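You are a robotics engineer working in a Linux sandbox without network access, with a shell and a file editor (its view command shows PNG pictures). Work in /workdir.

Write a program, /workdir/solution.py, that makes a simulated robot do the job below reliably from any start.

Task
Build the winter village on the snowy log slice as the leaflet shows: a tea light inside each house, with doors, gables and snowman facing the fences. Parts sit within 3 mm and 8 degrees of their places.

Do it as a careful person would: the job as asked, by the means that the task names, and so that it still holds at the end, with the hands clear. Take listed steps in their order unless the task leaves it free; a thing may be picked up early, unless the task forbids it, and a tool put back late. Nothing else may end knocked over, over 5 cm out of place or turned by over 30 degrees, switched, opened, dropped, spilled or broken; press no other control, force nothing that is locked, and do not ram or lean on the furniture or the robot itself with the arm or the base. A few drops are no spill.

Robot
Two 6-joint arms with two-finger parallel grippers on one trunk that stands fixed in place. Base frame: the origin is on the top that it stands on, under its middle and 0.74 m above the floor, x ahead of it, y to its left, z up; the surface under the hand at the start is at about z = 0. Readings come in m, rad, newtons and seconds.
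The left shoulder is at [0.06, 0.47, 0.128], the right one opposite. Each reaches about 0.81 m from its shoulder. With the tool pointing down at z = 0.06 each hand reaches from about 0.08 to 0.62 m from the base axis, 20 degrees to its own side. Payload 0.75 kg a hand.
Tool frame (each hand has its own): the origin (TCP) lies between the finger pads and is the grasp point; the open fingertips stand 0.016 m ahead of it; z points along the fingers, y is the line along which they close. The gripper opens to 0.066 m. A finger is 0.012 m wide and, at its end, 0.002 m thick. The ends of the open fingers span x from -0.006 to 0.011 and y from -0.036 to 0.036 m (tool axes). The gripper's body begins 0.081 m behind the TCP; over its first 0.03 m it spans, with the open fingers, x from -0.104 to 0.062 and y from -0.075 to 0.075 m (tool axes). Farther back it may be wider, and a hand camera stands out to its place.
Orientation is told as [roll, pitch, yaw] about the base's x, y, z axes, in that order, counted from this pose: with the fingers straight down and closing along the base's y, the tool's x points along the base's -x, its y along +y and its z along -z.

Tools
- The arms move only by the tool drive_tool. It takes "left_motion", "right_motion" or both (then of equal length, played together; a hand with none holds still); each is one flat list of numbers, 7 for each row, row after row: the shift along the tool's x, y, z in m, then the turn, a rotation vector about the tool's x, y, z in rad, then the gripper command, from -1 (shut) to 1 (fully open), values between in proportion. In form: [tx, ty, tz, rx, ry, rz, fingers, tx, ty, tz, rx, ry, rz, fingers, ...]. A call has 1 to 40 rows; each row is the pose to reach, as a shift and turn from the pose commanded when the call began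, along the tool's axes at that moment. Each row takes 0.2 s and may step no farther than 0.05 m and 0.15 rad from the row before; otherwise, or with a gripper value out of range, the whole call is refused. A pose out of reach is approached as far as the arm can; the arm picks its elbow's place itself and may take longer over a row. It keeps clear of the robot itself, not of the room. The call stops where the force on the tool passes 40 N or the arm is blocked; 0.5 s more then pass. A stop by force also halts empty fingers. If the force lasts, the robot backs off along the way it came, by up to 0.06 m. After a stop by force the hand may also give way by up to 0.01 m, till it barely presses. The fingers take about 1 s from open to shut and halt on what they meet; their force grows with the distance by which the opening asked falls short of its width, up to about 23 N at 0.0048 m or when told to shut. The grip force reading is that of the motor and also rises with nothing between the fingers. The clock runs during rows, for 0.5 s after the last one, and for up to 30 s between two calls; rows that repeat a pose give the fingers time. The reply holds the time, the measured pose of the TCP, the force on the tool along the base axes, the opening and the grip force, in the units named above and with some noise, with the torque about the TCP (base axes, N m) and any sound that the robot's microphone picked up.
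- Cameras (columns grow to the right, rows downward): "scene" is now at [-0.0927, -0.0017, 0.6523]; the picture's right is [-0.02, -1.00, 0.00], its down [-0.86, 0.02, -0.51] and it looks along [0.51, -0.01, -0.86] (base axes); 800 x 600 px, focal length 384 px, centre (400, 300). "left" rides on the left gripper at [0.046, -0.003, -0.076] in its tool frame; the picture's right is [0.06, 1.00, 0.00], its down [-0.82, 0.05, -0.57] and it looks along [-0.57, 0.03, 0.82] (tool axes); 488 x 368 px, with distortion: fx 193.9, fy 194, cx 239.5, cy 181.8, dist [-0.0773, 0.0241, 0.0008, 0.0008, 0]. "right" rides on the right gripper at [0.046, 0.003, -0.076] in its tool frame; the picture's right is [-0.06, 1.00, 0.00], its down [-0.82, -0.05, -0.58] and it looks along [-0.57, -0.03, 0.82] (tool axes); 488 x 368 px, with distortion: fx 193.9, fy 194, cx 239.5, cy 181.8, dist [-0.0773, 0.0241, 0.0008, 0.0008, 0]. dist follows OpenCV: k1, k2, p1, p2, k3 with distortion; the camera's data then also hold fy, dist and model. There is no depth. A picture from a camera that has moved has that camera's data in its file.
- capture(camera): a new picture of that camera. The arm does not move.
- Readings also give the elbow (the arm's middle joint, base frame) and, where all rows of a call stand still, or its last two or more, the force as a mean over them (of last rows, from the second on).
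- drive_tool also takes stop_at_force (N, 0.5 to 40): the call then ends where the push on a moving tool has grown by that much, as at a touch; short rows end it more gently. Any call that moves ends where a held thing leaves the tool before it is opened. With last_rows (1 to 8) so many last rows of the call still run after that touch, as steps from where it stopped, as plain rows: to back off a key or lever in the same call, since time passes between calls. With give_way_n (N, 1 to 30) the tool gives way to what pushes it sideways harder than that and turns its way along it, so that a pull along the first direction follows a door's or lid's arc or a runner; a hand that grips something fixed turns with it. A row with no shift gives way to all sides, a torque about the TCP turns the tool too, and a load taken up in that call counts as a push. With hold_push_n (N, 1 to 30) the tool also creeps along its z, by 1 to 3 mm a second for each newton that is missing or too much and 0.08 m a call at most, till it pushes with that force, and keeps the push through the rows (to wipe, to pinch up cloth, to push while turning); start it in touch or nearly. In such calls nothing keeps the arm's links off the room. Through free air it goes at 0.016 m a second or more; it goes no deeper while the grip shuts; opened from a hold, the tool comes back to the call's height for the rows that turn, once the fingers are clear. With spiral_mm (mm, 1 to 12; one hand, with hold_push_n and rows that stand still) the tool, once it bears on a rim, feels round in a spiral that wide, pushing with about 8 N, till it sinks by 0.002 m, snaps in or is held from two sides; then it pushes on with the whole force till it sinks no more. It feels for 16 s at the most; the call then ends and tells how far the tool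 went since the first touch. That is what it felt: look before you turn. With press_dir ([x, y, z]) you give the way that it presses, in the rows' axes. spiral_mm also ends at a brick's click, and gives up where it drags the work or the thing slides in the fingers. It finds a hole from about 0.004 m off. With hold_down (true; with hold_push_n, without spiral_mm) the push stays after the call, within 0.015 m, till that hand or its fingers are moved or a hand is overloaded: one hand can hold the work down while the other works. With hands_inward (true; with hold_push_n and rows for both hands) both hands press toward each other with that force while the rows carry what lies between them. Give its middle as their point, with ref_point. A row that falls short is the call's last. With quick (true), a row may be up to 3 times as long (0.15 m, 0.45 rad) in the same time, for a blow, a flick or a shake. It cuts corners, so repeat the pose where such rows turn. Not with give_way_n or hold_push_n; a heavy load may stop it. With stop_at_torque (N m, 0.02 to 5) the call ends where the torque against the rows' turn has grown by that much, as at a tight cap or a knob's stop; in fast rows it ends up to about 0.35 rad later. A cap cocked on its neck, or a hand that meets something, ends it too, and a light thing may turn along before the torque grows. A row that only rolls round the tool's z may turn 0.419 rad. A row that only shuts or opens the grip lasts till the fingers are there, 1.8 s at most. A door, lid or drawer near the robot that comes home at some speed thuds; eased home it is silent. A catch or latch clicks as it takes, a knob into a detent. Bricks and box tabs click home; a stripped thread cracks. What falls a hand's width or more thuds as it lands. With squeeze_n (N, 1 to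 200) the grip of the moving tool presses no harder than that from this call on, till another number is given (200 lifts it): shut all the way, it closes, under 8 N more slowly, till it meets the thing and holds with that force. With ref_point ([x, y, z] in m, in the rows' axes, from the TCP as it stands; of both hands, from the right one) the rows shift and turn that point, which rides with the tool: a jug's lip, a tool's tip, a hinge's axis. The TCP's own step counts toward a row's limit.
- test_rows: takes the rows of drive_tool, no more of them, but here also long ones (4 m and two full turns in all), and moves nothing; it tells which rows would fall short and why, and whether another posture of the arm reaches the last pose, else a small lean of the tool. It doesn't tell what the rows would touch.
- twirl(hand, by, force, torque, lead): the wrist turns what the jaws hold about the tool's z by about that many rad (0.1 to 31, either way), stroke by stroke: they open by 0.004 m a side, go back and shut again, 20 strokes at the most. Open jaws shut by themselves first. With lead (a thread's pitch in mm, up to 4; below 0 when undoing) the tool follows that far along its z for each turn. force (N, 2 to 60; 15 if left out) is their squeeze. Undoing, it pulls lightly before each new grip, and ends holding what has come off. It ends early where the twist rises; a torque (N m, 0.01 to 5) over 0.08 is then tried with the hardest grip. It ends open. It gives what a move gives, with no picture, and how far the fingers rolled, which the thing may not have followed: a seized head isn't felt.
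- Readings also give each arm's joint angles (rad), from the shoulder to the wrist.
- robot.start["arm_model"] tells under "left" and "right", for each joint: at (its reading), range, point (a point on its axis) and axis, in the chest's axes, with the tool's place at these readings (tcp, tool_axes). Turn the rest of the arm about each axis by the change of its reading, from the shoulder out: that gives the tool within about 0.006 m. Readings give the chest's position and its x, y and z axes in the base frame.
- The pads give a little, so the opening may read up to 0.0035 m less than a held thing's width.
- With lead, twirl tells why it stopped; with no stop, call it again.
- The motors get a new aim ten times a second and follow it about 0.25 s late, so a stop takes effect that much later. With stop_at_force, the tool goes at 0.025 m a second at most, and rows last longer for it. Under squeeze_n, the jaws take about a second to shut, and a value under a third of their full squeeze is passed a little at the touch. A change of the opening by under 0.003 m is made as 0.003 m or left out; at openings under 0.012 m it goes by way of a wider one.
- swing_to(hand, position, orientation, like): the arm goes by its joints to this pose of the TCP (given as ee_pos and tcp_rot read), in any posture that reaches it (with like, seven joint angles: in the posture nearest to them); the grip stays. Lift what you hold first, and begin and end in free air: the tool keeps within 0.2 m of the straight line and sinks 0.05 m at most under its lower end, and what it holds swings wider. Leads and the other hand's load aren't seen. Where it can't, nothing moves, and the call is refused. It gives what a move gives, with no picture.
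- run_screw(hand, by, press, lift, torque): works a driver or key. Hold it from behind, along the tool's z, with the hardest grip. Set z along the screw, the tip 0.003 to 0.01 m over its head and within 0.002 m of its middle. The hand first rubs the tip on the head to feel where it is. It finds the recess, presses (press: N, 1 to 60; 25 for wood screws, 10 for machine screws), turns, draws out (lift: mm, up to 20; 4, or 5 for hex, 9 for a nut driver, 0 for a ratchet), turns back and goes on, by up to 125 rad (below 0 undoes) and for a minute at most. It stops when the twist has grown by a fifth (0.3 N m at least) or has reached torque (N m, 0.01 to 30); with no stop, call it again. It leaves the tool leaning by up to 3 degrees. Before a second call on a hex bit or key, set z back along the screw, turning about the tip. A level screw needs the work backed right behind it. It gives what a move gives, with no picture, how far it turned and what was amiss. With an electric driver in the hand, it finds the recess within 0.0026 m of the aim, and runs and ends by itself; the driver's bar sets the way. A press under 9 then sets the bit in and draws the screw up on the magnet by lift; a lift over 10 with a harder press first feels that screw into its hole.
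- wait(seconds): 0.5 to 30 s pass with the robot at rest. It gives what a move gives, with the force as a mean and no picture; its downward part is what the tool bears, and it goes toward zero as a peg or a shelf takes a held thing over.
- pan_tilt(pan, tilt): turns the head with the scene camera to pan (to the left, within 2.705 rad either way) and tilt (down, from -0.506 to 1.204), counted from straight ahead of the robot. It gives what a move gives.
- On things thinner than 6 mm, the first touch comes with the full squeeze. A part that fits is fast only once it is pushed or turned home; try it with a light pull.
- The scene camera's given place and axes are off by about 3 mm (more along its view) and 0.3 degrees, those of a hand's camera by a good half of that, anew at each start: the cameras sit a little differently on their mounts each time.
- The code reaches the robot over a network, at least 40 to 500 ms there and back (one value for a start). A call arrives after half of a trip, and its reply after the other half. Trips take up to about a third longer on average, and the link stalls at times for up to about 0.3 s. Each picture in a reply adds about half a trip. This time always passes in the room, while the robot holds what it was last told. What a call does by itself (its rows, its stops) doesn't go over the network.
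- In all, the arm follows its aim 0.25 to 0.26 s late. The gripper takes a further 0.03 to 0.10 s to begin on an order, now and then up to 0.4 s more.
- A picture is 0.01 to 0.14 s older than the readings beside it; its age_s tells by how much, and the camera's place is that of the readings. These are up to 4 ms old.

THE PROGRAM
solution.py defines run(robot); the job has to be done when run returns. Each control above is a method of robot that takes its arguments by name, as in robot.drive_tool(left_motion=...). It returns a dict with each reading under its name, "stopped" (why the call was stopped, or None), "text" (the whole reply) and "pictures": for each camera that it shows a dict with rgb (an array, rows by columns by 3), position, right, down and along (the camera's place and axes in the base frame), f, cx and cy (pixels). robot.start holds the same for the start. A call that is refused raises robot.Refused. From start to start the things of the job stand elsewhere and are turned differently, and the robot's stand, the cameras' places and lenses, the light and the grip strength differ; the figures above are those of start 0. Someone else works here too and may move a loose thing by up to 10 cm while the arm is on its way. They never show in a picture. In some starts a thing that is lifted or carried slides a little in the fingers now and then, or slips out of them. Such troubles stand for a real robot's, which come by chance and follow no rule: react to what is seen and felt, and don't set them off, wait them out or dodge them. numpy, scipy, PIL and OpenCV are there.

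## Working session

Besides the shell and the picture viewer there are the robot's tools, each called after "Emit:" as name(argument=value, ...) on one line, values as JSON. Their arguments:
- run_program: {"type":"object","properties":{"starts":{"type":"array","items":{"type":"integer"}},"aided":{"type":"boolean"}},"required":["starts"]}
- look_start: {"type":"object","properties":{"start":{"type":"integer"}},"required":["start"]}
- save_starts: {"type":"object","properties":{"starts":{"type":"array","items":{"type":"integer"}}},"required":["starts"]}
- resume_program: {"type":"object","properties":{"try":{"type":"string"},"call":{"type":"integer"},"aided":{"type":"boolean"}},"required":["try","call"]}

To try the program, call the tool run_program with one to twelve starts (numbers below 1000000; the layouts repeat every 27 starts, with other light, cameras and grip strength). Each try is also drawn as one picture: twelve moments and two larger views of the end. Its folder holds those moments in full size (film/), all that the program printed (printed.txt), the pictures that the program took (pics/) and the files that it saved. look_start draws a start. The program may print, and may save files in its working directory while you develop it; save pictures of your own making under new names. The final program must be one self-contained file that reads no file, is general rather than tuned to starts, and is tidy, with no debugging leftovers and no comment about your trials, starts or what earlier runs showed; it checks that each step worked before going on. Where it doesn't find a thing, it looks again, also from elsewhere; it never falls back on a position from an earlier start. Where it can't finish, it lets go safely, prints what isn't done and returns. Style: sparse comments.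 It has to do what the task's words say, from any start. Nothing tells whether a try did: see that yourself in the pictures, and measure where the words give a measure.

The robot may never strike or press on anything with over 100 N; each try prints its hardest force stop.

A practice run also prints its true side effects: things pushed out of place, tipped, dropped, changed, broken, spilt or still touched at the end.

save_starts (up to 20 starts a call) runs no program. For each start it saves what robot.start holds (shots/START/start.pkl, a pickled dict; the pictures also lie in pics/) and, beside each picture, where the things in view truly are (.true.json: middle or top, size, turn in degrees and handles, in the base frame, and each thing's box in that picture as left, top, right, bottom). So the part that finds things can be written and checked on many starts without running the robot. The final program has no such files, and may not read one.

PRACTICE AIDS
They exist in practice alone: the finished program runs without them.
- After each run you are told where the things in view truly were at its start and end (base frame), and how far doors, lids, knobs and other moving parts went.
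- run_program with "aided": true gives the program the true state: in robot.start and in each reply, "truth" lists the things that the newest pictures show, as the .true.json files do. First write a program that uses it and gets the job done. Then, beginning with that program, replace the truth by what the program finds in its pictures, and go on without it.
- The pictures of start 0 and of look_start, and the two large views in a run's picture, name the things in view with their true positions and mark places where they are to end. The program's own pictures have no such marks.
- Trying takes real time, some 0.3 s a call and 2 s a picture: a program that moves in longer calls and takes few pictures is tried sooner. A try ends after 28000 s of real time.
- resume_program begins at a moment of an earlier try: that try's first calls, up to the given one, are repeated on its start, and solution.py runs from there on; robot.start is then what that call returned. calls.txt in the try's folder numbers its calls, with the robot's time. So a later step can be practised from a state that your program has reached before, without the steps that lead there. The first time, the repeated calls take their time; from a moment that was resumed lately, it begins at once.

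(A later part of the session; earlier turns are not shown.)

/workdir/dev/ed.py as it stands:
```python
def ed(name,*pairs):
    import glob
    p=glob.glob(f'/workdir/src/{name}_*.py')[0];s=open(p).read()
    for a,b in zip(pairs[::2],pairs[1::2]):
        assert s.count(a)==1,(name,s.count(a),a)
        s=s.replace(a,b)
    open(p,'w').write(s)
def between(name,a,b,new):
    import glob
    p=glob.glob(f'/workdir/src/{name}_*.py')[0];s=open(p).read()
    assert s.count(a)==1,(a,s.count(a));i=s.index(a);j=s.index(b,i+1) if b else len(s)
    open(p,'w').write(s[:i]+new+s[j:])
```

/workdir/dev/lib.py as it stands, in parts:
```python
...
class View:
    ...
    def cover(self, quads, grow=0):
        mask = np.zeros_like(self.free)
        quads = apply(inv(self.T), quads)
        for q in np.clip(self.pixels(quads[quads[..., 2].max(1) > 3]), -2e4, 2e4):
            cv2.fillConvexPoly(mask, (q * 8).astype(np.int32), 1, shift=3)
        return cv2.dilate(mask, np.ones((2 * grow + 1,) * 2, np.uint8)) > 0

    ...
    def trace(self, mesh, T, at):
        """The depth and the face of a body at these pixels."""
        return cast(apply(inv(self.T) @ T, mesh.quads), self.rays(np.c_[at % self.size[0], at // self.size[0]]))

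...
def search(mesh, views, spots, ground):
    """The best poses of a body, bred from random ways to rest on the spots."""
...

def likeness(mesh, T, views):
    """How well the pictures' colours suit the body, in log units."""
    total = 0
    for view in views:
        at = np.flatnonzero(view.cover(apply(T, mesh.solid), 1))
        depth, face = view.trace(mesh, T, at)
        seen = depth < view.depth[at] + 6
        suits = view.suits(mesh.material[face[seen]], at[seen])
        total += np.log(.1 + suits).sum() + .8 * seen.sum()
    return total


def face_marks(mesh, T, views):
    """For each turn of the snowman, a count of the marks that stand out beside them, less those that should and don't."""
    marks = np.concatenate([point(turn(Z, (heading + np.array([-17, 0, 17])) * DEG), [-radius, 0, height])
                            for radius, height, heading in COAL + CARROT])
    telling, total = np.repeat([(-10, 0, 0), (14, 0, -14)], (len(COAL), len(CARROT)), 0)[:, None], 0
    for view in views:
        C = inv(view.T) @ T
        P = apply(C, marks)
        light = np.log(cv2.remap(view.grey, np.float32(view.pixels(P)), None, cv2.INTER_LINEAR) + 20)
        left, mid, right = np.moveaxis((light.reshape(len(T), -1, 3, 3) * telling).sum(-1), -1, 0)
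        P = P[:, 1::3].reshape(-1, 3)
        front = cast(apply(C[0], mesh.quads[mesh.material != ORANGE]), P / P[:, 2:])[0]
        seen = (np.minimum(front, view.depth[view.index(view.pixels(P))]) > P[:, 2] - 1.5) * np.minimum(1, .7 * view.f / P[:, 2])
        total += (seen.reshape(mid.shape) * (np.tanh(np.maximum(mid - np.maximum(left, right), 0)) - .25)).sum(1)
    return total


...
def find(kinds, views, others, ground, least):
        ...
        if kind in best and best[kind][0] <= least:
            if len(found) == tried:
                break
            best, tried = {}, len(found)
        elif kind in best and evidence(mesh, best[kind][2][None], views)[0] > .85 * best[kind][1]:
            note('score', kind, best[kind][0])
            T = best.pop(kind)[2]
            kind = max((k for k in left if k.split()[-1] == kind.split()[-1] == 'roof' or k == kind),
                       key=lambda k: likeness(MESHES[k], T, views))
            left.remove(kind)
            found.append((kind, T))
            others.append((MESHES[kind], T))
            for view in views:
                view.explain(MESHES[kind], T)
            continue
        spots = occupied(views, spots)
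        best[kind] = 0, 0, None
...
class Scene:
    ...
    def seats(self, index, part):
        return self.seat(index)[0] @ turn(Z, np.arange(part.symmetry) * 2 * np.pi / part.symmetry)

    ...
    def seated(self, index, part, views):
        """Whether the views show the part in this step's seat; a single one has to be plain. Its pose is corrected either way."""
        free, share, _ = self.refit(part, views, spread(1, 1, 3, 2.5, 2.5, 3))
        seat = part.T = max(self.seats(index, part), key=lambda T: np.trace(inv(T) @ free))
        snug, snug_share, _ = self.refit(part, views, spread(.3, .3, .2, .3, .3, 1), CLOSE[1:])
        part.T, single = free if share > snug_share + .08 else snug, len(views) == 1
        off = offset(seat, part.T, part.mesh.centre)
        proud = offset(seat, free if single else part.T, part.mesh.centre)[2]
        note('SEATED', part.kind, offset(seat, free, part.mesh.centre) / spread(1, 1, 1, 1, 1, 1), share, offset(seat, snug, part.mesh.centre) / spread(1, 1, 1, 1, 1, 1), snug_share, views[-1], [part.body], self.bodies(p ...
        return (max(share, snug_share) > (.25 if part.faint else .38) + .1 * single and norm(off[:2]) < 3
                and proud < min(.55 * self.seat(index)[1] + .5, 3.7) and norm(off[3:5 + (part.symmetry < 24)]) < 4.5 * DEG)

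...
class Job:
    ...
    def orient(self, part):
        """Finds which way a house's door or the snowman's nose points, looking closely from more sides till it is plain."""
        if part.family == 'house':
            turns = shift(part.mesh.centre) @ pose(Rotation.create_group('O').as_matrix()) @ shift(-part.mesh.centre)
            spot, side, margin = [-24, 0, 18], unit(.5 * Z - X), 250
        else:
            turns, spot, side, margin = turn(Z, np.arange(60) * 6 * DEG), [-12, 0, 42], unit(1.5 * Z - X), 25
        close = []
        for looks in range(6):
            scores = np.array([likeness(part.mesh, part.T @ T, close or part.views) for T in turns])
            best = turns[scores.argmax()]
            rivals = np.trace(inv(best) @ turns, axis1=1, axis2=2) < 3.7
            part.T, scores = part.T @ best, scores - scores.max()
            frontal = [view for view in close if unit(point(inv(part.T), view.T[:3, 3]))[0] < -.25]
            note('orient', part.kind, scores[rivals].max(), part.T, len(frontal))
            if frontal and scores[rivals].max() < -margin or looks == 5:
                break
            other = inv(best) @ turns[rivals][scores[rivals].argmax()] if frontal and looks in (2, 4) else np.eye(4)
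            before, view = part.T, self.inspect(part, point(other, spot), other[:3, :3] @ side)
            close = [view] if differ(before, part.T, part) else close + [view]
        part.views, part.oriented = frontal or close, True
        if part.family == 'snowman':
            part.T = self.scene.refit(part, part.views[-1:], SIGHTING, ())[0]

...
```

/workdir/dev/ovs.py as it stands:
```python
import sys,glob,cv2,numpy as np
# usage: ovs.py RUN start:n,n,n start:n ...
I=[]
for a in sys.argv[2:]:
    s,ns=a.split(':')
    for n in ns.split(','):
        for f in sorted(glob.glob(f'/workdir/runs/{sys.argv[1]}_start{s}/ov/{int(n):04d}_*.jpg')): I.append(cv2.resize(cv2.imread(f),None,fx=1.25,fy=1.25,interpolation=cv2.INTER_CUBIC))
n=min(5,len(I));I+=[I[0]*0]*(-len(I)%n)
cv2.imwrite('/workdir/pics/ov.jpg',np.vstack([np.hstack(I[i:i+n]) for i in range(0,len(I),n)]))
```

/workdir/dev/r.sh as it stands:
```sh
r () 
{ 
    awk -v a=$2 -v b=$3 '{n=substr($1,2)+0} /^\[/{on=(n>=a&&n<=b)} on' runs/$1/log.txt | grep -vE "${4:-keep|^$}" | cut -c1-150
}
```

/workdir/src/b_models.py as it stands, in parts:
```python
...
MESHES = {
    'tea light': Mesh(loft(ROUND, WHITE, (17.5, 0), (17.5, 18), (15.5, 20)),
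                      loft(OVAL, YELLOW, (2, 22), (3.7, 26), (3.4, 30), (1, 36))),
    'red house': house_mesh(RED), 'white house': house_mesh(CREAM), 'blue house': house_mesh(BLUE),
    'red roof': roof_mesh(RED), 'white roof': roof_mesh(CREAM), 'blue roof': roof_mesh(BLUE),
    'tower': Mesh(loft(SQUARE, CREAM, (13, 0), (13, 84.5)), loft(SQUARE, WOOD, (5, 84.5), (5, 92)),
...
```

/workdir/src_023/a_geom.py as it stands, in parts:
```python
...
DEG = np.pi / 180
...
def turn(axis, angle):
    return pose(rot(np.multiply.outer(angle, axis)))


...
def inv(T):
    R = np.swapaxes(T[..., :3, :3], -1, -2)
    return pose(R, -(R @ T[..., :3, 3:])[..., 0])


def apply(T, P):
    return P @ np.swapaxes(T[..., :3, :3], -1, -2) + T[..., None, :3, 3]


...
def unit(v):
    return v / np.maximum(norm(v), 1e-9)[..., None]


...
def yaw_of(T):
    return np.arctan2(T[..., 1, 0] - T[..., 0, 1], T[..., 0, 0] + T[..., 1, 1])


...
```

```bash
cd /workdir && cat > /tmp/e.py <<'E'
from ed import *
between('c','def likeness(','def face_marks','''def likeness(mesh, T, views):
    """For each pose, how well the pictures' colours suit the body, in log units."""
    total = np.zeros(len(T))
    for i, view in itertools.product(range(len(T)), views):
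        at = np.flatnonzero(view.cover(apply(T[i], mesh.solid), 1))
        depth, face = view.trace(mesh, T[i], at)
        seen = depth < view.depth[at] + 6
        suits = view.suits(mesh.material[face[seen]], at[seen])
        total[i] += np.log(.1 + suits).sum() + .8 * seen.sum()
    return total


''')
ed('c','likeness(MESHES[k], T, views)','likeness(MESHES[k], T[None], views)[0]')
ed('h','spot, side, margin = [-24, 0, 18], unit(.5 * Z - X), 250','spot, side, measure, margin = [-24, 0, 18], unit(.5 * Z - X), likeness, 250',
'''            turns, spot, side, margin = turn(Z, np.arange(60) * 6 * DEG), [-12, 0, 42], unit(1.5 * Z - X), 25
''','''            turns = turn(Z, np.arange(120) * 3 * DEG)
            spot, side, measure, margin = [-12, 0, 42], unit(1.5 * Z - X), face_marks, 2.2
''',
'np.array([likeness(part.mesh, part.T @ T, close or part.views) for T in turns])','measure(part.mesh, part.T @ turns, close or part.views)')
ed('g','''        seat = part.T = max(self.seats(index, part), key=lambda T: np.trace(inv(T) @ free))
''','''        seat = max(self.seats(index, part), key=lambda T: np.trace(inv(T) @ free))
        turned = yaw_of(inv(seat) @ free)
        part.T = seat @ turn(Z, turned if part.round or abs(turned) > 15 * DEG else 0)
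''')
E
dev/py /tmp/e.py; python build.py x3 && python dev/names.py; timeout 100 python dev/dry.py | tail -2; grep -n -A3 "def yaw_of" src/a_geom.py; source dev/r.sh; r 024_start108 478 635 'keep|SEATED|settle|lower|village|score' | head -70
```

```text
1998 lines
unused {'run', 'HOLE'}
unused methods []
END calls 155 wall 37 in calls 0

89:def yaw_of(T):
90-    return np.arctan2(T[..., 1, 0] - T[..., 0, 1], T[..., 0, 0] + T[..., 1, 1])
91-
92-
[478] orient snowman -2.21 <134.3 -162.2 0.0 yaw 40.2 tilt 0.0> 0
[480] look snowman [1.4 1.0 0.3 -0.0 0.0 -0.5] 0.45 0.45 151.78
[480] orient snowman -10.28 <135.7 -161.1 0.3 yaw 39.7 tilt 0.0> 1
[482] look snowman [-0.2 -0.1 0.1 0.0 0.0 0.2] 0.45 0.45 154.26
[482] orient snowman -69.06 <135.4 -161.2 0.5 yaw 39.8 tilt 0.0> 2
[482] PLAN 15 snowman 3.82 True right 47.40 39.40 <136.7 -160.2 34.8 yaw 39.8 tilt 7.5> <309.7 21.8 67.8 yaw 0.2 tilt 7.6>
[484] look snowman [-0.1 -0.0 0.2 -0.0 0.0 0.4] 0.45 0.45 172.38
[487] look snowman [-0.3 -0.1 0.5 -0.0 0.0 -0.6] 0.44 0.44 215.82
[490] grip snowman [0.2 -0.3 -0.3 -0.0 0.2 0.3] 24.80 25.40
[492] hold snowman [0.5 -0.1 -0.3 -0.4 0.5 0.0] 0.39 [1.1 0.0 -0.6 -0.6 1.6 -0.1] 0.38 new
[492] PLAN 15 snowman 2.49 True right 25.80 39.80 <135.4 -162.3 58.0 yaw 39.5 tilt 7.1> <310.4 21.9 67.4 yaw 0.1 tilt 8.3>
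[494] hold snowman [0.3 -0.1 -0.4 -0.3 0.1 0.0] 0.55 [0.4 -0.1 -0.6 -0.3 0.0 0.1] 0.55 same
[497] hold snowman [0.2 -0.2 -0.3 -0.3 0.1 0.3] 0.54 [0.3 -0.2 -0.5 -0.3 0.0 0.5] 0.53 same
[508] hold snowman [-1.4 0.3 -0.1 -0.1 -0.0 -0.3] 0.20 [1.4 0.3 1.3 -0.3 20.9 -2.5] 0.44 new
[508] SLID
[508] PECK snowman 0 [-0.1 -0.5 0.1 0.2 -0.3 0.1] [316.1 21.6] 10 [-5.6 0.7 0.8 -0.6 20.7 3.1]
[509] PLAN 15 snowman 3.25 True right 26.20 40.20 <313.2 23.1 68.0 yaw 0.4 tilt 7.9> <306.1 21.8 68.9 yaw -2.9 tilt 28.5>
[511] hold snowman [0.6 -0.2 0.5 -0.5 -0.9 0.6] 0.42 [-1.3 -0.3 -3.4 0.5 -12.6 0.8] 0.45 new
[514] hold snowman [0.4 -0.0 0.5 -0.9 -1.1 0.7] 0.38 [-1.3 -0.4 -3.3 0.5 -12.6 0.7] 0.41 same
[525] hold snowman [-1.3 0.2 -0.5 -0.2 0.2 0.6] 0.16 [-1.5 -0.6 -1.8 5.3 8.6 -3.6] 0.42 new
[525] SLID
[525] PECK snowman 0 [-0.0 0.2 -0.0 -0.4 -0.2 -0.0] [311.9 26.5] 10 [-1.9 -2.8 2.8 -7.5 10.1 1.5]
[526] PLAN 15 snowman 3.83 True right 25.80 39.80 <308.2 23.4 68.8 yaw -1.4 tilt 27.4> <304.4 22.0 66.2 yaw -5.0 tilt 37.8>
[528] hold snowman [0.0 0.1 -0.0 -0.3 0.2 0.7] 0.42 [-0.7 -0.0 0.8 -0.0 -0.6 1.4] 0.43 same
[531] hold snowman [0.1 0.0 -0.1 0.1 -0.0 0.3] 0.40 [-5.1 -0.1 4.1 -0.7 -10.2 -0.4] 0.35 same
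[538] hold snowman [0.7 -0.8 0.4 -0.5 -0.9 0.3] 0.34 [-2.5 -0.3 1.6 -1.3 -11.7 -0.3] 0.38 new
[538] PECK snowman 0 [0.4 0.5 -0.1 1.1 0.0 0.5] [307.8 23.0] 10 [-1.6 -0.6 -4.7 -1.7 -0.6 -0.9]
[542] orient snowman 0.00 <306.3 22.0 29.1 yaw 143.2 tilt 1.8> 0
[544] look snowman [-0.5 0.4 -0.0 0.0 -0.0 0.1] 0.11 0.11 141.60
Setback: the snowman is no longer where it was
[544] 
[582] clutter 432
[608] found snowman <306.2 28.1 58.2 yaw -9.9 tilt 98.9>
[608] clutter 302
[608] PLAN 15 snowman 13.12 False left 47.40 39.40 <273.3 30.0 59.6 yaw 174.2 tilt 46.7> <376.3 353.6 44.3 yaw 60.0 tilt 52.5>
[610] look snowman [-0.5 -0.1 0.2 0.4 -0.5 -0.2] 0.54 0.54 132.12
[613] look snowman [0.0 -0.2 0.3 -0.2 -1.3 0.2] 0.57 0.57 156.80
[615] grip snowman [1.0 0.6 -0.8 -0.1 -0.1 0.1] 24.80 25.40
[617] hold snowman [-0.7 -0.1 0.3 0.1 -0.6 -0.1] 0.52 [-1.3 -0.1 1.0 0.0 -0.7 0.0] 0.53 new
[617] PLAN 15 snowman 9.64 False left 25.80 39.80 <272.5 30.3 79.4 yaw 173.8 tilt 48.6> <376.6 354.2 44.2 yaw 59.9 tilt 51.8>
[619] hold snowman [-0.3 -0.1 0.1 -0.0 -0.4 -0.0] 0.46 [-0.2 -0.1 1.5 -0.0 -1.1 0.0] 0.48 new
[627] look snowman [-0.5 -0.9 1.0 -0.0 0.0 -0.2] 0.55 0.55 172.27
[627] orient snowman 0.00 <380.0 357.3 13.0 yaw -115.8 tilt 0.0> 0
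[629] look snowman [1.2 2.8 -0.0 -0.0 -0.0 0.6] 0.51 0.51 165.12
[629] orient snowman -22.82 <381.2 360.1 13.0 yaw -61.1 tilt 0.0> 1
[631] look snowman [-0.8 -0.3 0.1 0.0 -0.0 0.8] 0.60 0.60 158.85
[631] orient snowman -10.75 <380.4 359.8 13.1 yaw -60.3 tilt 0.0> 2
[633] look snowman [0.7 -1.2 -0.0 0.0 -0.0 0.5] 0.66 0.66 129.42
[633] orient snowman -56.58 <381.1 358.6 13.1 yaw -59.9 tilt 0.0> 2
[633] PLAN 15 snowman 3.61 True left 47.40 39.40 <381.5 357.9 47.2 yaw -59.5 tilt 7.6> <310.0 22.2 66.7 yaw 0.0 tilt 7.5>
[635] look snowman [-0.1 0.1 0.2 0.0 -0.0 -1.4] 0.59 0.59 171.32
```

```bash
cd /workdir && source dev/r.sh; r 024_start108 494 538 'keep|SEATED|score' | cut -c1-110 | grep -v "settle" ; r 024_start109 494 532 'keep|SEATED|score|settle' | cut -c1-120; python dev/ovs.py 024 108:497,508,514,525,531,538 109:$(grep "hold snowman" runs/024_start109/log.txt | head -6 | cut -d']' -f1 | tr -d '[' | paste -sd,)
```

```text
[494] hold snowman [0.3 -0.1 -0.4 -0.3 0.1 0.0] 0.55 [0.4 -0.1 -0.6 -0.3 0.0 0.1] 0.55 same
[494] village [328.1 0.2 43.1 0.2 0.2 -0.0] 0.62
[497] hold snowman [0.2 -0.2 -0.3 -0.3 0.1 0.3] 0.54 [0.3 -0.2 -0.5 -0.3 0.0 0.5] 0.53 same
[497] village [327.6 0.3 43.2 0.1 0.1 0.1] 0.64
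[502] lower 2 4.39 2.65 2.20 False [307.4 23.2]
[503] lower 2 8.29 3.45 6.10 True [308.5 22.6]
[504] lower 11 8.29 8.05 1.10 False [311.3 22.4]
[505] lower 1 12.18 8.85 2.00 False [311.0 22.4]
[506] lower 2 16.08 9.15 7.10 True [311.0 22.9]
[508] hold snowman [-1.4 0.3 -0.1 -0.1 -0.0 -0.3] 0.20 [1.4 0.3 1.3 -0.3 20.9 -2.5] 0.44 new
[508] SLID
[508] village [327.6 0.2 43.2 0.0 0.1 0.1] 0.61
[508] PECK snowman 0 [-0.1 -0.5 0.1 0.2 -0.3 0.1] [316.1 21.6] 10 [-5.6 0.7 0.8 -0.6 20.7 3.1]
[509] PLAN 15 snowman 3.25 True right 26.20 40.20 <313.2 23.1 68.0 yaw 0.4 tilt 7.9> <306.1 21.8 68.9 yaw -2.9
[511] hold snowman [0.6 -0.2 0.5 -0.5 -0.9 0.6] 0.42 [-1.3 -0.3 -3.4 0.5 -12.6 0.8] 0.45 new
[511] village [327.8 0.5 43.3 0.2 0.0 0.1] 0.57
[514] hold snowman [0.4 -0.0 0.5 -0.9 -1.1 0.7] 0.38 [-1.3 -0.4 -3.3 0.5 -12.6 0.7] 0.41 same
[514] village [328.0 0.7 42.9 0.1 -0.0 0.0] 0.65
[518] lower 2 4.29 5.02 1.00 False [307.7 21.3]
[519] lower 1 8.09 5.42 4.90 True [307.8 21.7]
[520] lower 11 8.09 6.32 3.00 False [308.5 23.7]
[521] lower 2 11.88 6.52 5.00 True [308.4 23.5]
[522] lower 11 11.88 9.62 1.40 False [309.9 22.8]
[523] lower 2 15.68 10.42 4.20 True [309.5 23.5]
[525] hold snowman [-1.3 0.2 -0.5 -0.2 0.2 0.6] 0.16 [-1.5 -0.6 -1.8 5.3 8.6 -3.6] 0.42 new
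[525] SLID
[525] village [327.7 0.6 43.3 0.2 -0.1 0.2] 0.62
[525] PECK snowman 0 [-0.0 0.2 -0.0 -0.4 -0.2 -0.0] [311.9 26.5] 10 [-1.9 -2.8 2.8 -7.5 10.1 1.5]
[526] PLAN 15 snowman 3.83 True right 25.80 39.80 <308.2 23.4 68.8 yaw -1.4 tilt 27.4> <304.4 22.0 66.2 yaw -5
[528] hold snowman [0.0 0.1 -0.0 -0.3 0.2 0.7] 0.42 [-0.7 -0.0 0.8 -0.0 -0.6 1.4] 0.43 same
[528] village [327.8 0.6 43.4 0.5 0.2 0.2] 0.61
[531] hold snowman [0.1 0.0 -0.1 0.1 -0.0 0.3] 0.40 [-5.1 -0.1 4.1 -0.7 -10.2 -0.4] 0.35 same
[531] village [327.8 0.6 43.1 0.2 -0.0 0.0] 0.58
[533] lower 2 4.22 3.86 0.10 False [307.7 21.8]
[534] lower 1 7.93 7.97 1.90 False [307.6 21.1]
[535] lower 1 11.65 8.68 2.20 False [307.3 22.3]
[536] lower 2 15.37 10.99 6.00 True [306.8 22.1]
[538] hold snowman [0.7 -0.8 0.4 -0.5 -0.9 0.3] 0.34 [-2.5 -0.3 1.6 -1.3 -11.7 -0.3] 0.38 new
[538] village [327.9 0.5 43.8 0.2 -0.3 0.1] 0.54
[538] PECK snowman 0 [0.4 0.5 -0.1 1.1 0.0 0.5] [307.8 23.0] 10 [-1.6 -0.6 -4.7 -1.7 -0.6 -0.9]
[494] grip snowman [0.1 0.0 0.4 -0.0 0.0 0.2] 25.00 25.40
[496] hold snowman [0.3 0.1 -0.3 -0.0 0.2 -0.0] 0.55 [0.5 0.1 -0.5 0.0 0.2 0.1] 0.56 new
[496] PLAN 15 snowman 2.47 True right 26.00 40.00 <175.0 -117.2 72.1 yaw -141.2 tilt 15.2> <308.5 21.3 67.2 yaw 0.1 tilt
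[498] hold snowman [0.2 0.1 -0.2 -0.1 0.1 -0.3] 0.54 [0.3 0.1 -0.3 -0.1 -0.0 -0.1] 0.54 same
[498] village [328.3 -0.1 43.3 0.2 -0.1 0.1] 0.61
[501] hold snowman [0.2 0.1 -0.2 -0.2 0.1 -0.1] 0.55 [0.2 0.1 -0.3 -0.2 -0.0 -0.1] 0.55 same
[501] village [328.8 0.6 43.9 0.2 0.1 0.2] 0.63
[506] lower 1 4.66 2.84 1.40 False [309.0 22.6]
[507] lower 2 8.60 2.84 7.30 True [308.9 22.7]
[508] lower 11 8.60 3.32 5.10 True [310.8 23.9]
[509] lower 11 8.60 7.78 2.00 False [312.7 23.2]
[510] lower 1 12.53 10.09 2.90 False [312.5 23.2]
[511] lower 2 16.47 10.09 6.50 True [312.5 23.2]
[513] hold snowman [-0.5 -0.5 -0.1 -0.5 0.5 0.2] 0.11 [2.3 0.3 1.3 3.1 26.0 -1.2] 0.42 new
[513] SLID
[513] village [328.2 0.1 43.0 0.0 0.1 -0.1] 0.56
[513] PECK snowman 0 [-0.3 -0.2 0.0 -0.1 0.2 0.1] [319.3 23.1] 10 [-7.8 -0.0 1.0 -3.6 25.6 0.0]
[514] PLAN 15 snowman 4.19 True right 26.20 40.20 <312.8 23.3 68.4 yaw -0.1 tilt 15.3> <304.6 21.0 69.4 yaw -0.7 tilt 41
[516] hold snowman [-0.1 -0.1 0.5 -0.0 0.0 0.2] 0.43 [-1.7 -0.5 2.4 1.3 -1.8 0.7] 0.43 same
[516] village [329.0 -0.3 43.0 0.6 -0.1 0.3] 0.57
[519] hold snowman [-0.1 -0.0 0.6 -0.1 -0.2 0.2] 0.43 [-4.6 -0.5 3.5 1.0 -12.2 0.0] 0.38 same
[519] village [329.0 -0.3 43.3 0.2 0.1 0.2] 0.57
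[521] lower 2 4.24 5.56 1.70 False [308.8 20.9]
[522] lower 1 7.99 6.66 2.80 False [308.5 21.7]
[523] lower 2 11.73 6.84 6.60 True [308.5 22.2]
[524] lower 11 11.73 8.35 4.30 True [307.6 22.5]
[526] hold snowman [0.2 -0.1 0.6 0.3 -0.6 0.0] 0.42 [-1.5 -0.6 2.6 2.4 -2.8 1.2] 0.44 same
[526] village [328.8 -0.1 43.5 0.0 -0.2 -0.0] 0.57
[526] PECK snowman 0 [0.1 0.2 -0.0 -0.1 0.3 0.3] [308.8 22.3] 10 [-1.2 0.1 1.3 -0.7 -0.4 -0.6]
[530] village [328.8 0.1 42.9 0.6 -0.0 0.3] 0.57
[530] orient snowman 0.00 <307.6 22.0 34.6 yaw 137.4 tilt 1.0> 0
[532] look snowman [-0.0 2.0 0.0 -0.0 0.0 0.0] 0.09 0.09 141.41
Setback: the snowman is no longer where it was
[532] 
```

View /workdir/pics/ov.jpg

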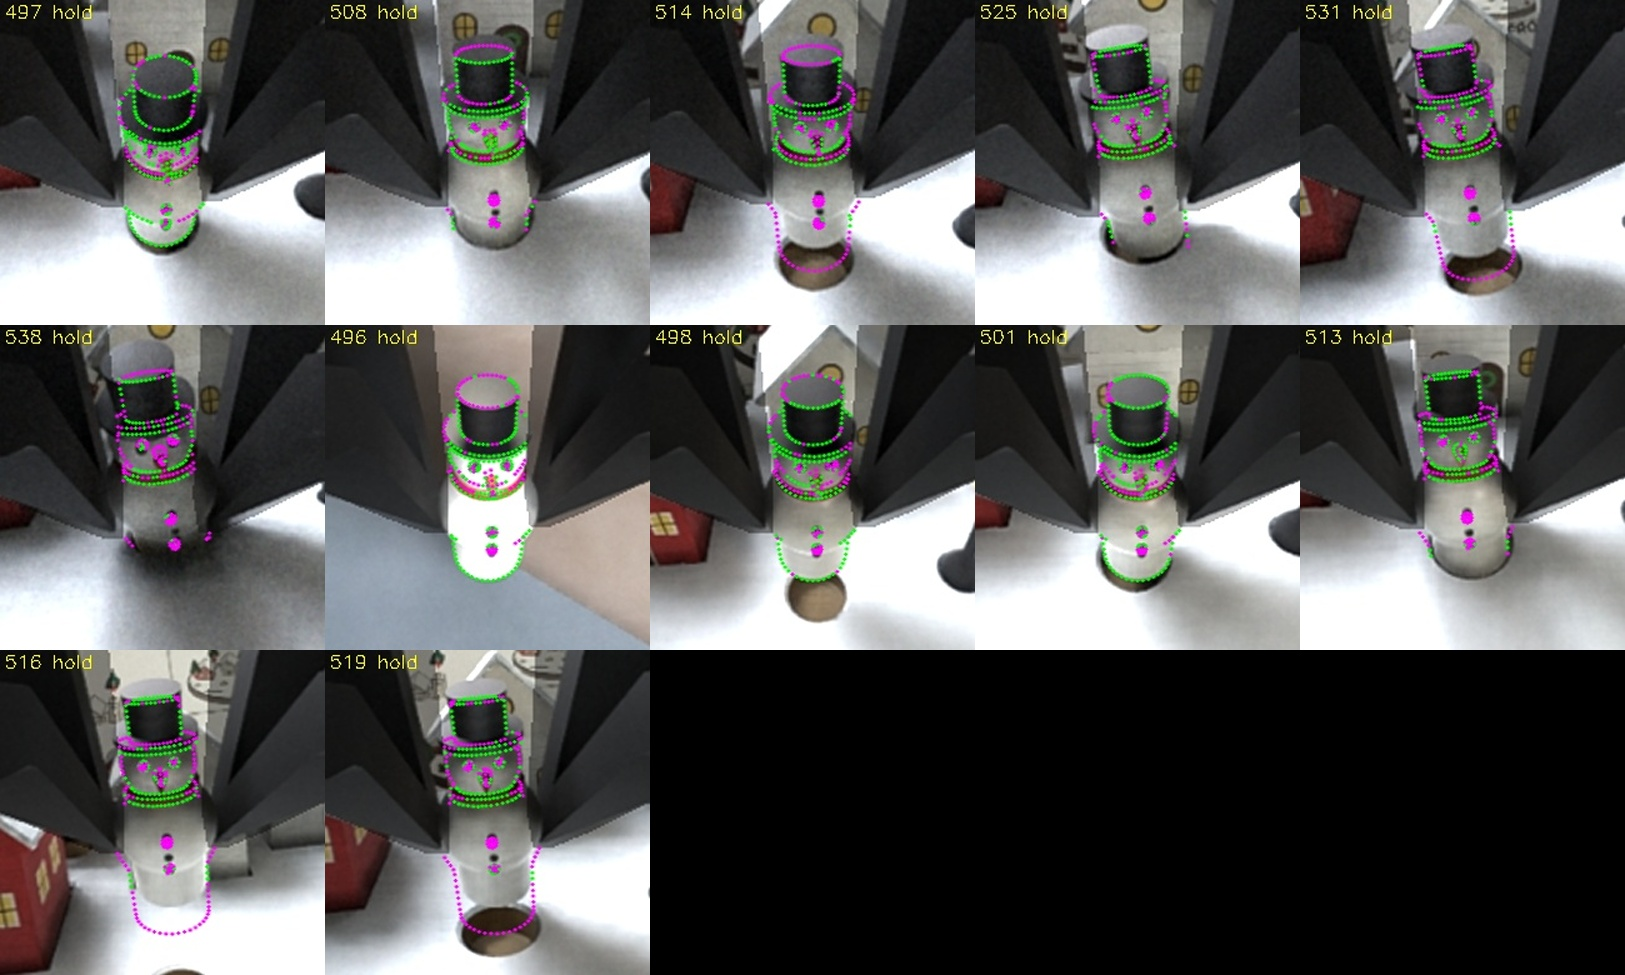

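```bash
cd /workdir && cat > dev/pk.py <<'E'
import re,glob,sys,collections,numpy as np
S=collections.defaultdict(list)
for f in sorted(sum((glob.glob(f'/workdir/runs/{r}*/log.txt') for r in sys.argv[1].split(',')),[])):
    L=[];first=True
    for l in open(f):
        if '] grip ' in l: first=True;L=[]
        m=re.match(r'\[(\d+)\] lower (\d+) (\S+) (\S+) (\S+) (\w+) \[(\S+) (\S+)\]',l)
        if m: L.append((int(m[2]),float(m[4]),float(m[5]),float(m[7]),float(m[8])))
        m=re.match(r'\[(\d+)\] PECK ([a-z ]+) (\d) \[(.*?)\] \[(.*?)\] (\S+) \[(.*?)\]',l)
        if m:
            o=np.array(m[7].split(),float)
            if first: S[m[2].split()[-1]].append((f.split('/')[-2].replace('_start','.'),m[1],L,o,np.array(m[4].split(),float)))
            first=False;L=[]
for k,v in S.items():
    sh=[sum(x[0]>9 for x in e[2]) for e in v];bad=[e for e in v if e[3][2]>2.5 or np.hypot(*e[3][3:5])>6]
    print(k,len(v),'shakes',np.bincount(sh),'first peck failed',len(bad),[e[0]+':'+e[1] for e in bad])
for e in S[sys.argv[2]] if len(sys.argv)>2 else []:
    x0,y0=e[2][0][3:]
    print(e[0],e[1],e[4][:2],' '.join(f"{'~' if n>9 else ''}{r:.1f}/{p:.0f}"+(f"({x-x0:.1f},{y-y0:.1f})" if n>9 else '') for n,r,p,x,y in e[2]),e[3])
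E
python dev/pk.py 021,022,023,024 snowman
```

```text
fence 58 shakes [30 25  3] first peck failed 4 ['021.69:90', '022.98:588', '023.107:678', '024.114:592']
light 71 shakes [35 28  8] first peck failed 0 []
house 70 shakes [43 26  1] first peck failed 2 ['022.95:178', '023.105:176']
roof 66 shakes [40 20  6] first peck failed 8 ['022.97:229', '022.99:260', '023.101:299', '023.105:252', '023.105:365', '023.107:276', '024.119:342', '024.134:268']
tower 22 shakes [ 3 15  4] first peck failed 7 ['022.100:314', '022.94:426', '023.102:311', '023.103:399', '023.107:381', '024.109:308', '024.110:376']
spire 22 shakes [21  1] first peck failed 1 ['024.110:414']
fir 64 shakes [29 30  5] first peck failed 5 ['022.93:411', '022.94:528', '022.97:391', '022.98:389', '024.114:432']
lamp 21 shakes [18  3] first peck failed 1 ['024.119:561']
snowman 24 shakes [15  7  2] first peck failed 4 ['022.96:543', '022.99:514', '024.108:508', '024.109:513']
022.100 489 [0.6 0.2] 5.1/1 9.8/2 9.7/5 [-0.3 -0.1  0.2 -1.5  0.9  0.2]
022.93 531 [0.1 1.1] 1.6/-0 2.5/1 10.4/2 10.2/2 10.3/6 [-0.3 -1.4  0.4 -2.2  0.9 -6.1]
022.93 613 [-0.2 -0.6] 1.2/2 1.4/5 ~9.3/0(0.6,-0.8) 9.7/4 [-0.3 -1.2 -0.1 -1.2  1.5 -0. ]
022.94 685 [0.3 0. ] 6.8/-1 9.3/1 9.7/4 [-0.5 -0.4  0.  -1.8  0.8  0.9]
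022.96 543 [ 0.3 -0.1] 2.3/1 9.1/0 10.0/6 [-0.1 -0.8  3.  -2.8  1.9  1.1]
022.97 520 [0.5 0.2] 2.3/1 2.7/5 ~10.3/-0(0.7,0.1) 10.6/1 10.8/4 [ 0.5  0.2 -0.4 -0.7  0.3  0. ]
022.98 557 [0.2 0.6] 2.5/2 7.5/0 10.3/2 11.2/8 [ 0.  -0.2 -0.7 -0.9  1.3 -0.2]
022.99 514 [ 0.2 -0.5] 1.4/3 1.4/6 ~2.7/4(0.6,0.5) ~8.8/2(0.8,1.0) 10.4/1 11.4/5 [-0.9 -3.4  1.7 -9.2  4.2  3.6]
023.101 509 [0.5 0. ] 0.4/1 1.8/4 ~7.8/-2(-0.1,0.0) 9.4/2 9.5/4 [-1.1  0.3  0.3 -0.4 -0.4  0.3]
023.102 518 [0.2 0.3] 2.5/3 10.1/0 10.2/5 [-1.7  0.5  0.3 -0.6  1.8  0.4]
023.104 539 [-0.2  0.4] 2.4/2 2.4/4 ~8.8/0(-1.7,-0.7) 9.6/2 10.2/6 [-1.  -0.7  0.1 -1.   1.5  0.9]
023.105 658 [ 0.4 -0.1] 5.1/0 7.8/0 9.8/3 9.8/5 [-1.3  0.4  0.9 -0.8  2.  -0.2]
023.106 563 [0.7 0.3] 2.3/1 5.5/2 9.9/1 10.0/10 [-0.8 -0.4 -0.1 -0.7  0.6 -0.5]
023.107 641 [ 0.  -0.6] 1.9/3 1.9/6 ~8.8/0(-0.7,-1.6) 10.3/6 [-0.2  0.  -0.2 -0.6  0.9  0.5]
023.122 484 [-0.1 -0. ] 2.2/3 2.8/6 ~10.4/1(-0.3,1.1) 10.9/2 11.2/6 [-1.  -0.6 -0.9 -1.1  1.4  1.2]
024.108 508 [-0.1 -0.5] 2.6/2 3.5/6 ~8.1/1(3.9,-0.8) 8.8/2 9.2/7 [-5.6  0.7  0.8 -0.6 20.7  3.1]
024.108 655 [ 0.1 -0.1] 1.8/1 4.8/2 9.7/2 9.8/5 [-0.7 -0.5  0.1  0.8  0.9 -0.3]
024.109 513 [-0.3 -0.2] 2.8/1 2.8/7 ~3.3/5(1.8,1.3) ~7.8/2(3.7,0.6) 10.1/3 10.1/6 [-7.8 -0.   1.  -3.6 25.6  0. ]
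024.109 644 [ 0.  -0.3] 4.3/1 7.5/-0 9.9/1 10.0/8 [-0.3 -0.5  0.1  1.   0.9  0.3]
024.110 563 [0.6 0.1] 2.1/2 4.5/2 9.8/4 10.0/5 [-0.2  0.3  0.3 -0.3  0.3  0.6]
024.114 560 [0.  0.5] 2.3/2 5.2/0 10.1/3 10.1/6 [-0.  -0.3 -0.3 -0.8  0.4  0.6]
024.119 622 [0.6 0.3] 5.2/0 6.8/1 9.7/2 11.1/10 [ 0.2  0.6  0.2 -1.3  2.7 -3.5]
024.131 559 [-0.2  0. ] 3.2/0 6.8/2 9.5/2 10.2/9 [-0.4 -0.2  0.  -0.5  0.7  0.7]
024.134 511 [0.6 0.1] 2.8/3 7.7/1 10.7/2 10.7/6 [-0.4  0.3 -0.1 -0.4  1.2 -0. ]
```

```bash
cd /workdir && cat > dev/pk2.py <<'E'
import re,glob,sys,collections,numpy as np
np.set_printoptions(precision=2,suppress=True,linewidth=150)
S=collections.defaultdict(list)
for f in sorted(sum((glob.glob(f'/workdir/runs/{r}*/log.txt') for r in sys.argv[1].split(',')),[])):
    L=[]
    for l in open(f):
        m=re.search(r'PLAN.* (left|right) .*yaw (\S+) tilt (\S+)>$',l)
        if m: arm,yaw,tilt=m[1],float(m[2]),float(m[3])
        m=re.match(r'\[(\d+)\] lower (\d+) (\S+) (\S+) (\S+) (\w+) \[(\S+) (\S+)\]',l)
        if m: L.append((int(m[2]),float(m[4]),float(m[5]),float(m[7]),float(m[8])))
        if '] grip ' in l: L=[]
        m=re.match(r'\[(\d+)\] PECK ([a-z ]+) (\d) \[(.*?)\] \[(.*?)\] (\S+) \[(.*?)\]',l)
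        if m:
            o=np.array(m[7].split(),float);c,s=np.cos(np.radians(yaw)),np.sin(np.radians(yaw));R=np.array([[c,s],[-s,c]]);aim=np.array(m[5].split(),float)
            if o[2]<2.5 and np.hypot(*o[3:5])<4: S[m[2].split()[-1],arm].append(np.r_[R@o[:2],o[2],R@o[3:5],o[5],R@(np.array(L[-1][3:])-aim),L[-1][1]-float(m[6]),tilt])
            if len(sys.argv)>2 and sys.argv[2] in m[2]: print(f.split('/')[-2],m[1],m[3],arm,yaw,tilt,m[4],'|',' '.join(f"{'~' if n>9 else ''}{r:.1f}/{p:.0f}"+(f"{(R@([x,y]-aim)).round(1)}" if n>9 else '') for n,r,p,x,y in L),np.r_[R@o[:2],o[2],R@o[3:5],o[5]].round(1))
            L=[]
for k in sorted(S): v=np.array(S[k]);print(k,len(v),v.mean(0),'sd',v.std(0)[[0,1,5,6,7]])
E
python dev/pk2.py 022,023,024 tower
```

```text
022_start100 314 0 left -89.5 28.3 0.4 -0.2 -0.1 -2.5 0.0 0.2 | 3.6/2 4.0/4 ~10.1/0[-1.9 -1.4] 11.4/1 11.4/3 11.7/6 [ 1.  -0.4  2.9 -0.9  4.5 -0.5]
022_start93 321 0 left -90.1 28.0 -0.3 0.4 0.0 -1.4 -0.2 0.1 | 3.6/1 3.7/5 ~12.0/6[-0.8 -0.6] [-0.7 -0.6 -1.6 -1.   3.6  0.1]
022_start94 426 0 left -90.4 29.9 -0.4 0.8 0.1 -1.7 -0.3 -0.1 | 0.7/2 0.7/4 ~1.6/3[1.9 3.3] 1.6/6 ~5.0/6[3.1 6.6] [ 4.1  8.6 10.8  0.3  1.6  1.3]
022_start94 438 1 left -90.4 29.9 -0.1 0.3 0.0 -1.1 -0.1 0.2 | 0.8/0 3.6/1 3.6/4 ~11.2/0[-1.3 -0.1] 12.8/2 [-1.9  0.2 -0.8 -0.9  2.7  0.3]
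022_start96 367 0 left -90.2 28.1 -0.4 -1.2 -0.1 -1.2 -0.4 -0.2 | 3.2/-0 9.3/0 10.6/2 12.1/5 [-0.4 -0.1 -1.8 -1.   2.3  0.6]
022_start97 332 0 left -90.1 28.1 -1.2 -0.4 0.0 -1.1 -1.5 0.2 | -1.0/2 0.3/4 ~7.5/-0[ 0.1 -0.6] 9.7/2 9.6/4 [ 1.1  0.   1.1 -3.   2.5  0.4]
022_start98 322 0 left -90.4 30.4 -0.2 0.1 0.0 -0.3 -0.4 -0.2 | 2.8/2 4.3/5 ~8.8/0[ 0.1 -0.1] 12.1/1 [ 0.3  0.4 -1.5 -0.5  2.1  0.6]
022_start99 326 0 left -90.1 28.1 0.1 0.7 0.0 -2.0 -0.1 0.0 | 3.9/3 4.2/2 11.7/1 [-2.  -0.5 -1.6 -0.5  2.4  0. ]
023_start101 343 0 left -89.8 28.5 0.2 -0.5 -0.1 -2.2 -0.1 0.1 | 2.1/2 2.5/4 ~10.2/2[-4.9 -0.5] 10.3/3 10.1/7 [-0.8  0.1 -0.1 -1.8  5.1  0.3]
023_start102 311 0 left -90.2 28.0 -0.6 0.6 0.1 -2.4 -0.3 -0.2 | 13.0/9 [-2.5  0.7  3.5 -0.1  8.8  0.2]
023_start102 325 1 left -90.2 28.0 -0.5 0.2 0.1 -0.2 -0.2 0.2 | 4.4/0 5.0/3 6.1/4 ~13.4/-0[-3.9 -0.3] [-4.  -0.5 -0.7 -1.4  3.6  1. ]
023_start103 399 0 left -89.9 29.4 0.0 -0.1 -0.0 -1.2 -0.7 -0.1 | 0.5/4 0.5/5 ~1.6/4[2.8 1.3] ~3.9/6[2.3 1.2] [ 3.8  2.   8.5  0.1  2.  -0.5]
023_start103 408 1 left -89.9 29.4 -0.1 0.3 0.0 -0.4 -0.2 0.1 | 1.6/2 1.6/4 ~2.2/5[3.5 1.8] ~3.9/5[4.1 0.9] [ 3.9  0.9 10.   0.1 -1.   1.2]
023_start103 421 2 left -89.9 29.4 1.0 -1.5 -0.3 -0.7 -0.7 -0.1 | 1.3/1 2.4/3 2.5/6 ~10.9/10[-0.8 -0.9] [-0.9 -0.9 -1.9 -1.   2.3 -0.5]
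023_start104 350 0 left -89.9 27.9 0.3 -0.1 -0.1 -1.4 -0.4 -0.0 | 1.5/-0 3.1/2 3.0/5 ~11.1/1[-0.9 -0.1] 11.5/4 [-0.4  0.2 -0.9 -1.6  4.   0.4]
023_start105 408 0 left -90.3 27.9 -0.3 -0.2 -0.0 -0.9 -0.9 0.0 | 3.9/-2 3.1/3 3.1/8 ~10.8/1[-0.1 -0.5] 12.6/0 [ 0.5 -0.1 -1.3 -2.   3.8  0.8]
023_start106 366 0 left -91.1 28.2 0.4 0.3 -0.0 -1.2 -0.0 0.4 | 2.9/1 3.1/5 ~9.2/0[-0.6  0.2] 9.5/2 11.0/4 [-0.3  0.4 -0.4  0.1  3.5 -0. ]
023_start107 381 0 left -89.4 27.9 0.2 0.7 0.0 -2.3 -0.3 -0.0 | 1.6/4 ~2.4/2[5.1 1.8] 2.5/6 ~4.3/4[7.6 2.4] [ 7.6  2.6  7.  -0.  -0.6  0.8]
023_start107 392 1 left -89.4 27.9 -0.4 -0.2 0.0 -0.4 0.3 -0.0 | 3.7/0 4.0/4 ~9.1/0[-0.9 -0.6] 11.8/1 [-0.8 -0.3  1.3 -1.2  2.5  0.3]
023_start122 298 0 left -90.1 27.4 0.3 -0.3 -0.1 -0.7 -0.2 -0.2 | 1.4/4 ~8.1/0[-2.4 -1.3] 10.2/1 10.2/3 10.3/5 [-0.4 -0.3  0.4 -1.1  2.9  0.4]
024_start108 308 0 left -90.3 28.0 -0.7 0.3 0.1 -2.4 -0.1 -0.4 | 3.4/-0 4.1/0 4.2/3 ~9.3/1[-0.9 -0.5] 9.7/2 12.2/5 [ 1.   0.3 -1.6 -0.8  5.7  0.6]
024_start109 308 0 left -90.0 28.4 0.2 -0.7 -0.1 0.1 -0.5 0.4 | -0.1/2 -0.5/6 ~0.5/5[3.9 2.4] ~2.2/5[3.4 0.7] [ 3.5  0.4  8.8 -0.7 -1.9 -0.2]
024_start109 321 1 left -90.0 28.4 -0.1 0.5 0.1 -0.4 -0.8 0.1 | 2.0/2 1.9/4 ~2.6/3[2.1 1.4] 2.5/6 ~4.3/7[6.3 2. ] [ 6.3  2.1  9.2 -1.1 -1.6  1.5]
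024_start109 331 2 left -90.0 28.4 0.1 0.3 0.0 -0.6 -0.4 0.2 | 2.2/1 2.3/4 ~3.0/5[4.5 1. ] ~4.0/1[ 6.5 -0. ] 4.0/5 [ 7.8  0.4  8.8 -1.1 -1.8 -0.1]
024_start109 341 3 left -90.0 28.4 -0.8 0.3 0.1 -0.4 -0.6 -0.4 | 3.9/-0 3.9/3 4.3/6 ~10.6/2[-1.1  0.6] 12.2/8 [-0.6  0.4 -1.6 -1.1  4.1  1.1]
024_start110 376 0 left -90.3 28.5 -0.5 1.2 0.1 -0.8 -0.7 0.1 | 3.0/1 2.4/2 2.5/5 ~8.5/1[-2.9 -0.1] 9.0/2 11.3/2 11.5/6 [-2.8 -0.   2.8 -2.3  8.6  0.2]
024_start110 389 0 left -90.6 38.1 0.5 -0.2 -0.1 -1.0 -0.9 0.4 | 4.0/1 9.1/0 12.1/1 [-2.9 -1.  -1.7 -1.8  1.7 -0.2]
024_start114 315 0 left -90.1 28.2 -0.5 0.2 0.0 -0.8 -0.7 -0.1 | 2.2/1 3.7/3 3.4/6 ~12.2/3[-0.3  0.3] [-0.1  0.1 -1.1 -1.7  4.1  0.7]
024_start119 407 0 left -89.5 29.0 0.2 -0.1 -0.1 -2.2 -0.5 -0.0 | 3.0/4 ~10.8/0[-2.2  0.3] 10.8/2 10.7/8 [-1.8 -0.1 -0.6 -0.7  3.5  0.6]
024_start131 369 0 left -90.3 28.1 -1.2 0.0 0.1 -1.1 -0.9 -0.2 | 1.8/2 1.8/4 ~8.7/-1[-2.4 -1.1] 10.3/1 10.3/4 [ 0.8 -0.1  0.1 -2.9  3.5  0.9]
024_start134 332 0 left -89.9 28.0 -0.5 0.3 0.0 -2.6 -0.3 -0.3 | 3.7/-0 3.8/3 3.9/6 ~11.8/3[ 0.3 -0. ] [-0.2 -0.2 -1.6 -1.   4.4  0.4]
('fence', 'right') 39 [-0.43  0.08  1.11 -0.74  1.3  -0.14 -0.49  0.12 -0.54  8.65] sd [0.49 0.4  0.26 0.49 0.39]
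('fir', 'left') 42 [ 0.55  0.01 -0.24  0.26 -0.15 -0.03  0.48  0.03  0.26 35.37] sd [0.82 0.65 0.91 0.79 0.7 ]
('fir', 'right') 21 [ 0.78  0.1  -0.85 -0.96 -0.14 -0.61  0.74  0.21  0.65 31.39] sd [0.76 0.35 0.86 0.74 0.37]
('house', 'left') 71 [ 0.48  0.    0.02  0.09  0.41  0.03  0.51 -0.04  0.54 15.76] sd [0.47 0.43 0.21 0.49 0.43]
('lamp', 'right') 20 [ 0.6  -0.1  -0.38  0.3   0.62  0.07  0.55 -0.15  0.77 21.37] sd [0.86 0.4  1.45 0.83 0.42]
('light', 'left') 68 [ 0.88 -0.08 -0.97  0.11  0.1   0.13  1.   -0.12  1.41 10.8 ] sd [0.68 0.31 0.38 0.64 0.34]
('light', 'right') 3 [-0.19 -0.2  -0.93  0.35  0.14  0.13 -0.2  -0.15  1.39 22.87] sd [0.13 0.3  0.69 0.12 0.32]
('roof', 'right') 65 [ 0.33 -0.4   1.09  0.25  0.11  0.11  0.39 -0.44 -0.71 16.49] sd [0.91 0.65 0.43 0.91 0.63]
('snowman', 'left') 2 [-0.5  -0.5   0.1   0.9   0.9   0.   -0.5  -0.4  -0.12  7.25] sd [0.2 0.  0.3 0.1 0. ]
('snowman', 'right') 21 [-0.77 -0.02 -0.13 -0.57  1.07 -0.37 -0.69  0.07  0.2  13.47] sd [0.68 0.34 1.65 0.67 0.36]
('spire', 'right') 21 [-0.04  0.18  0.8  -0.07 -0.01 -0.02  0.44 -0.23 -0.9   9.04] sd [0.72 0.52 0.25 0.51 0.41]
('tower', 'left') 13 [-1.13 -0.26 -0.75 -1.08  2.74  0.28 -1.12 -0.12  1.57 29.28] sd [1.31 0.43 0.38 1.21 0.44]
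```

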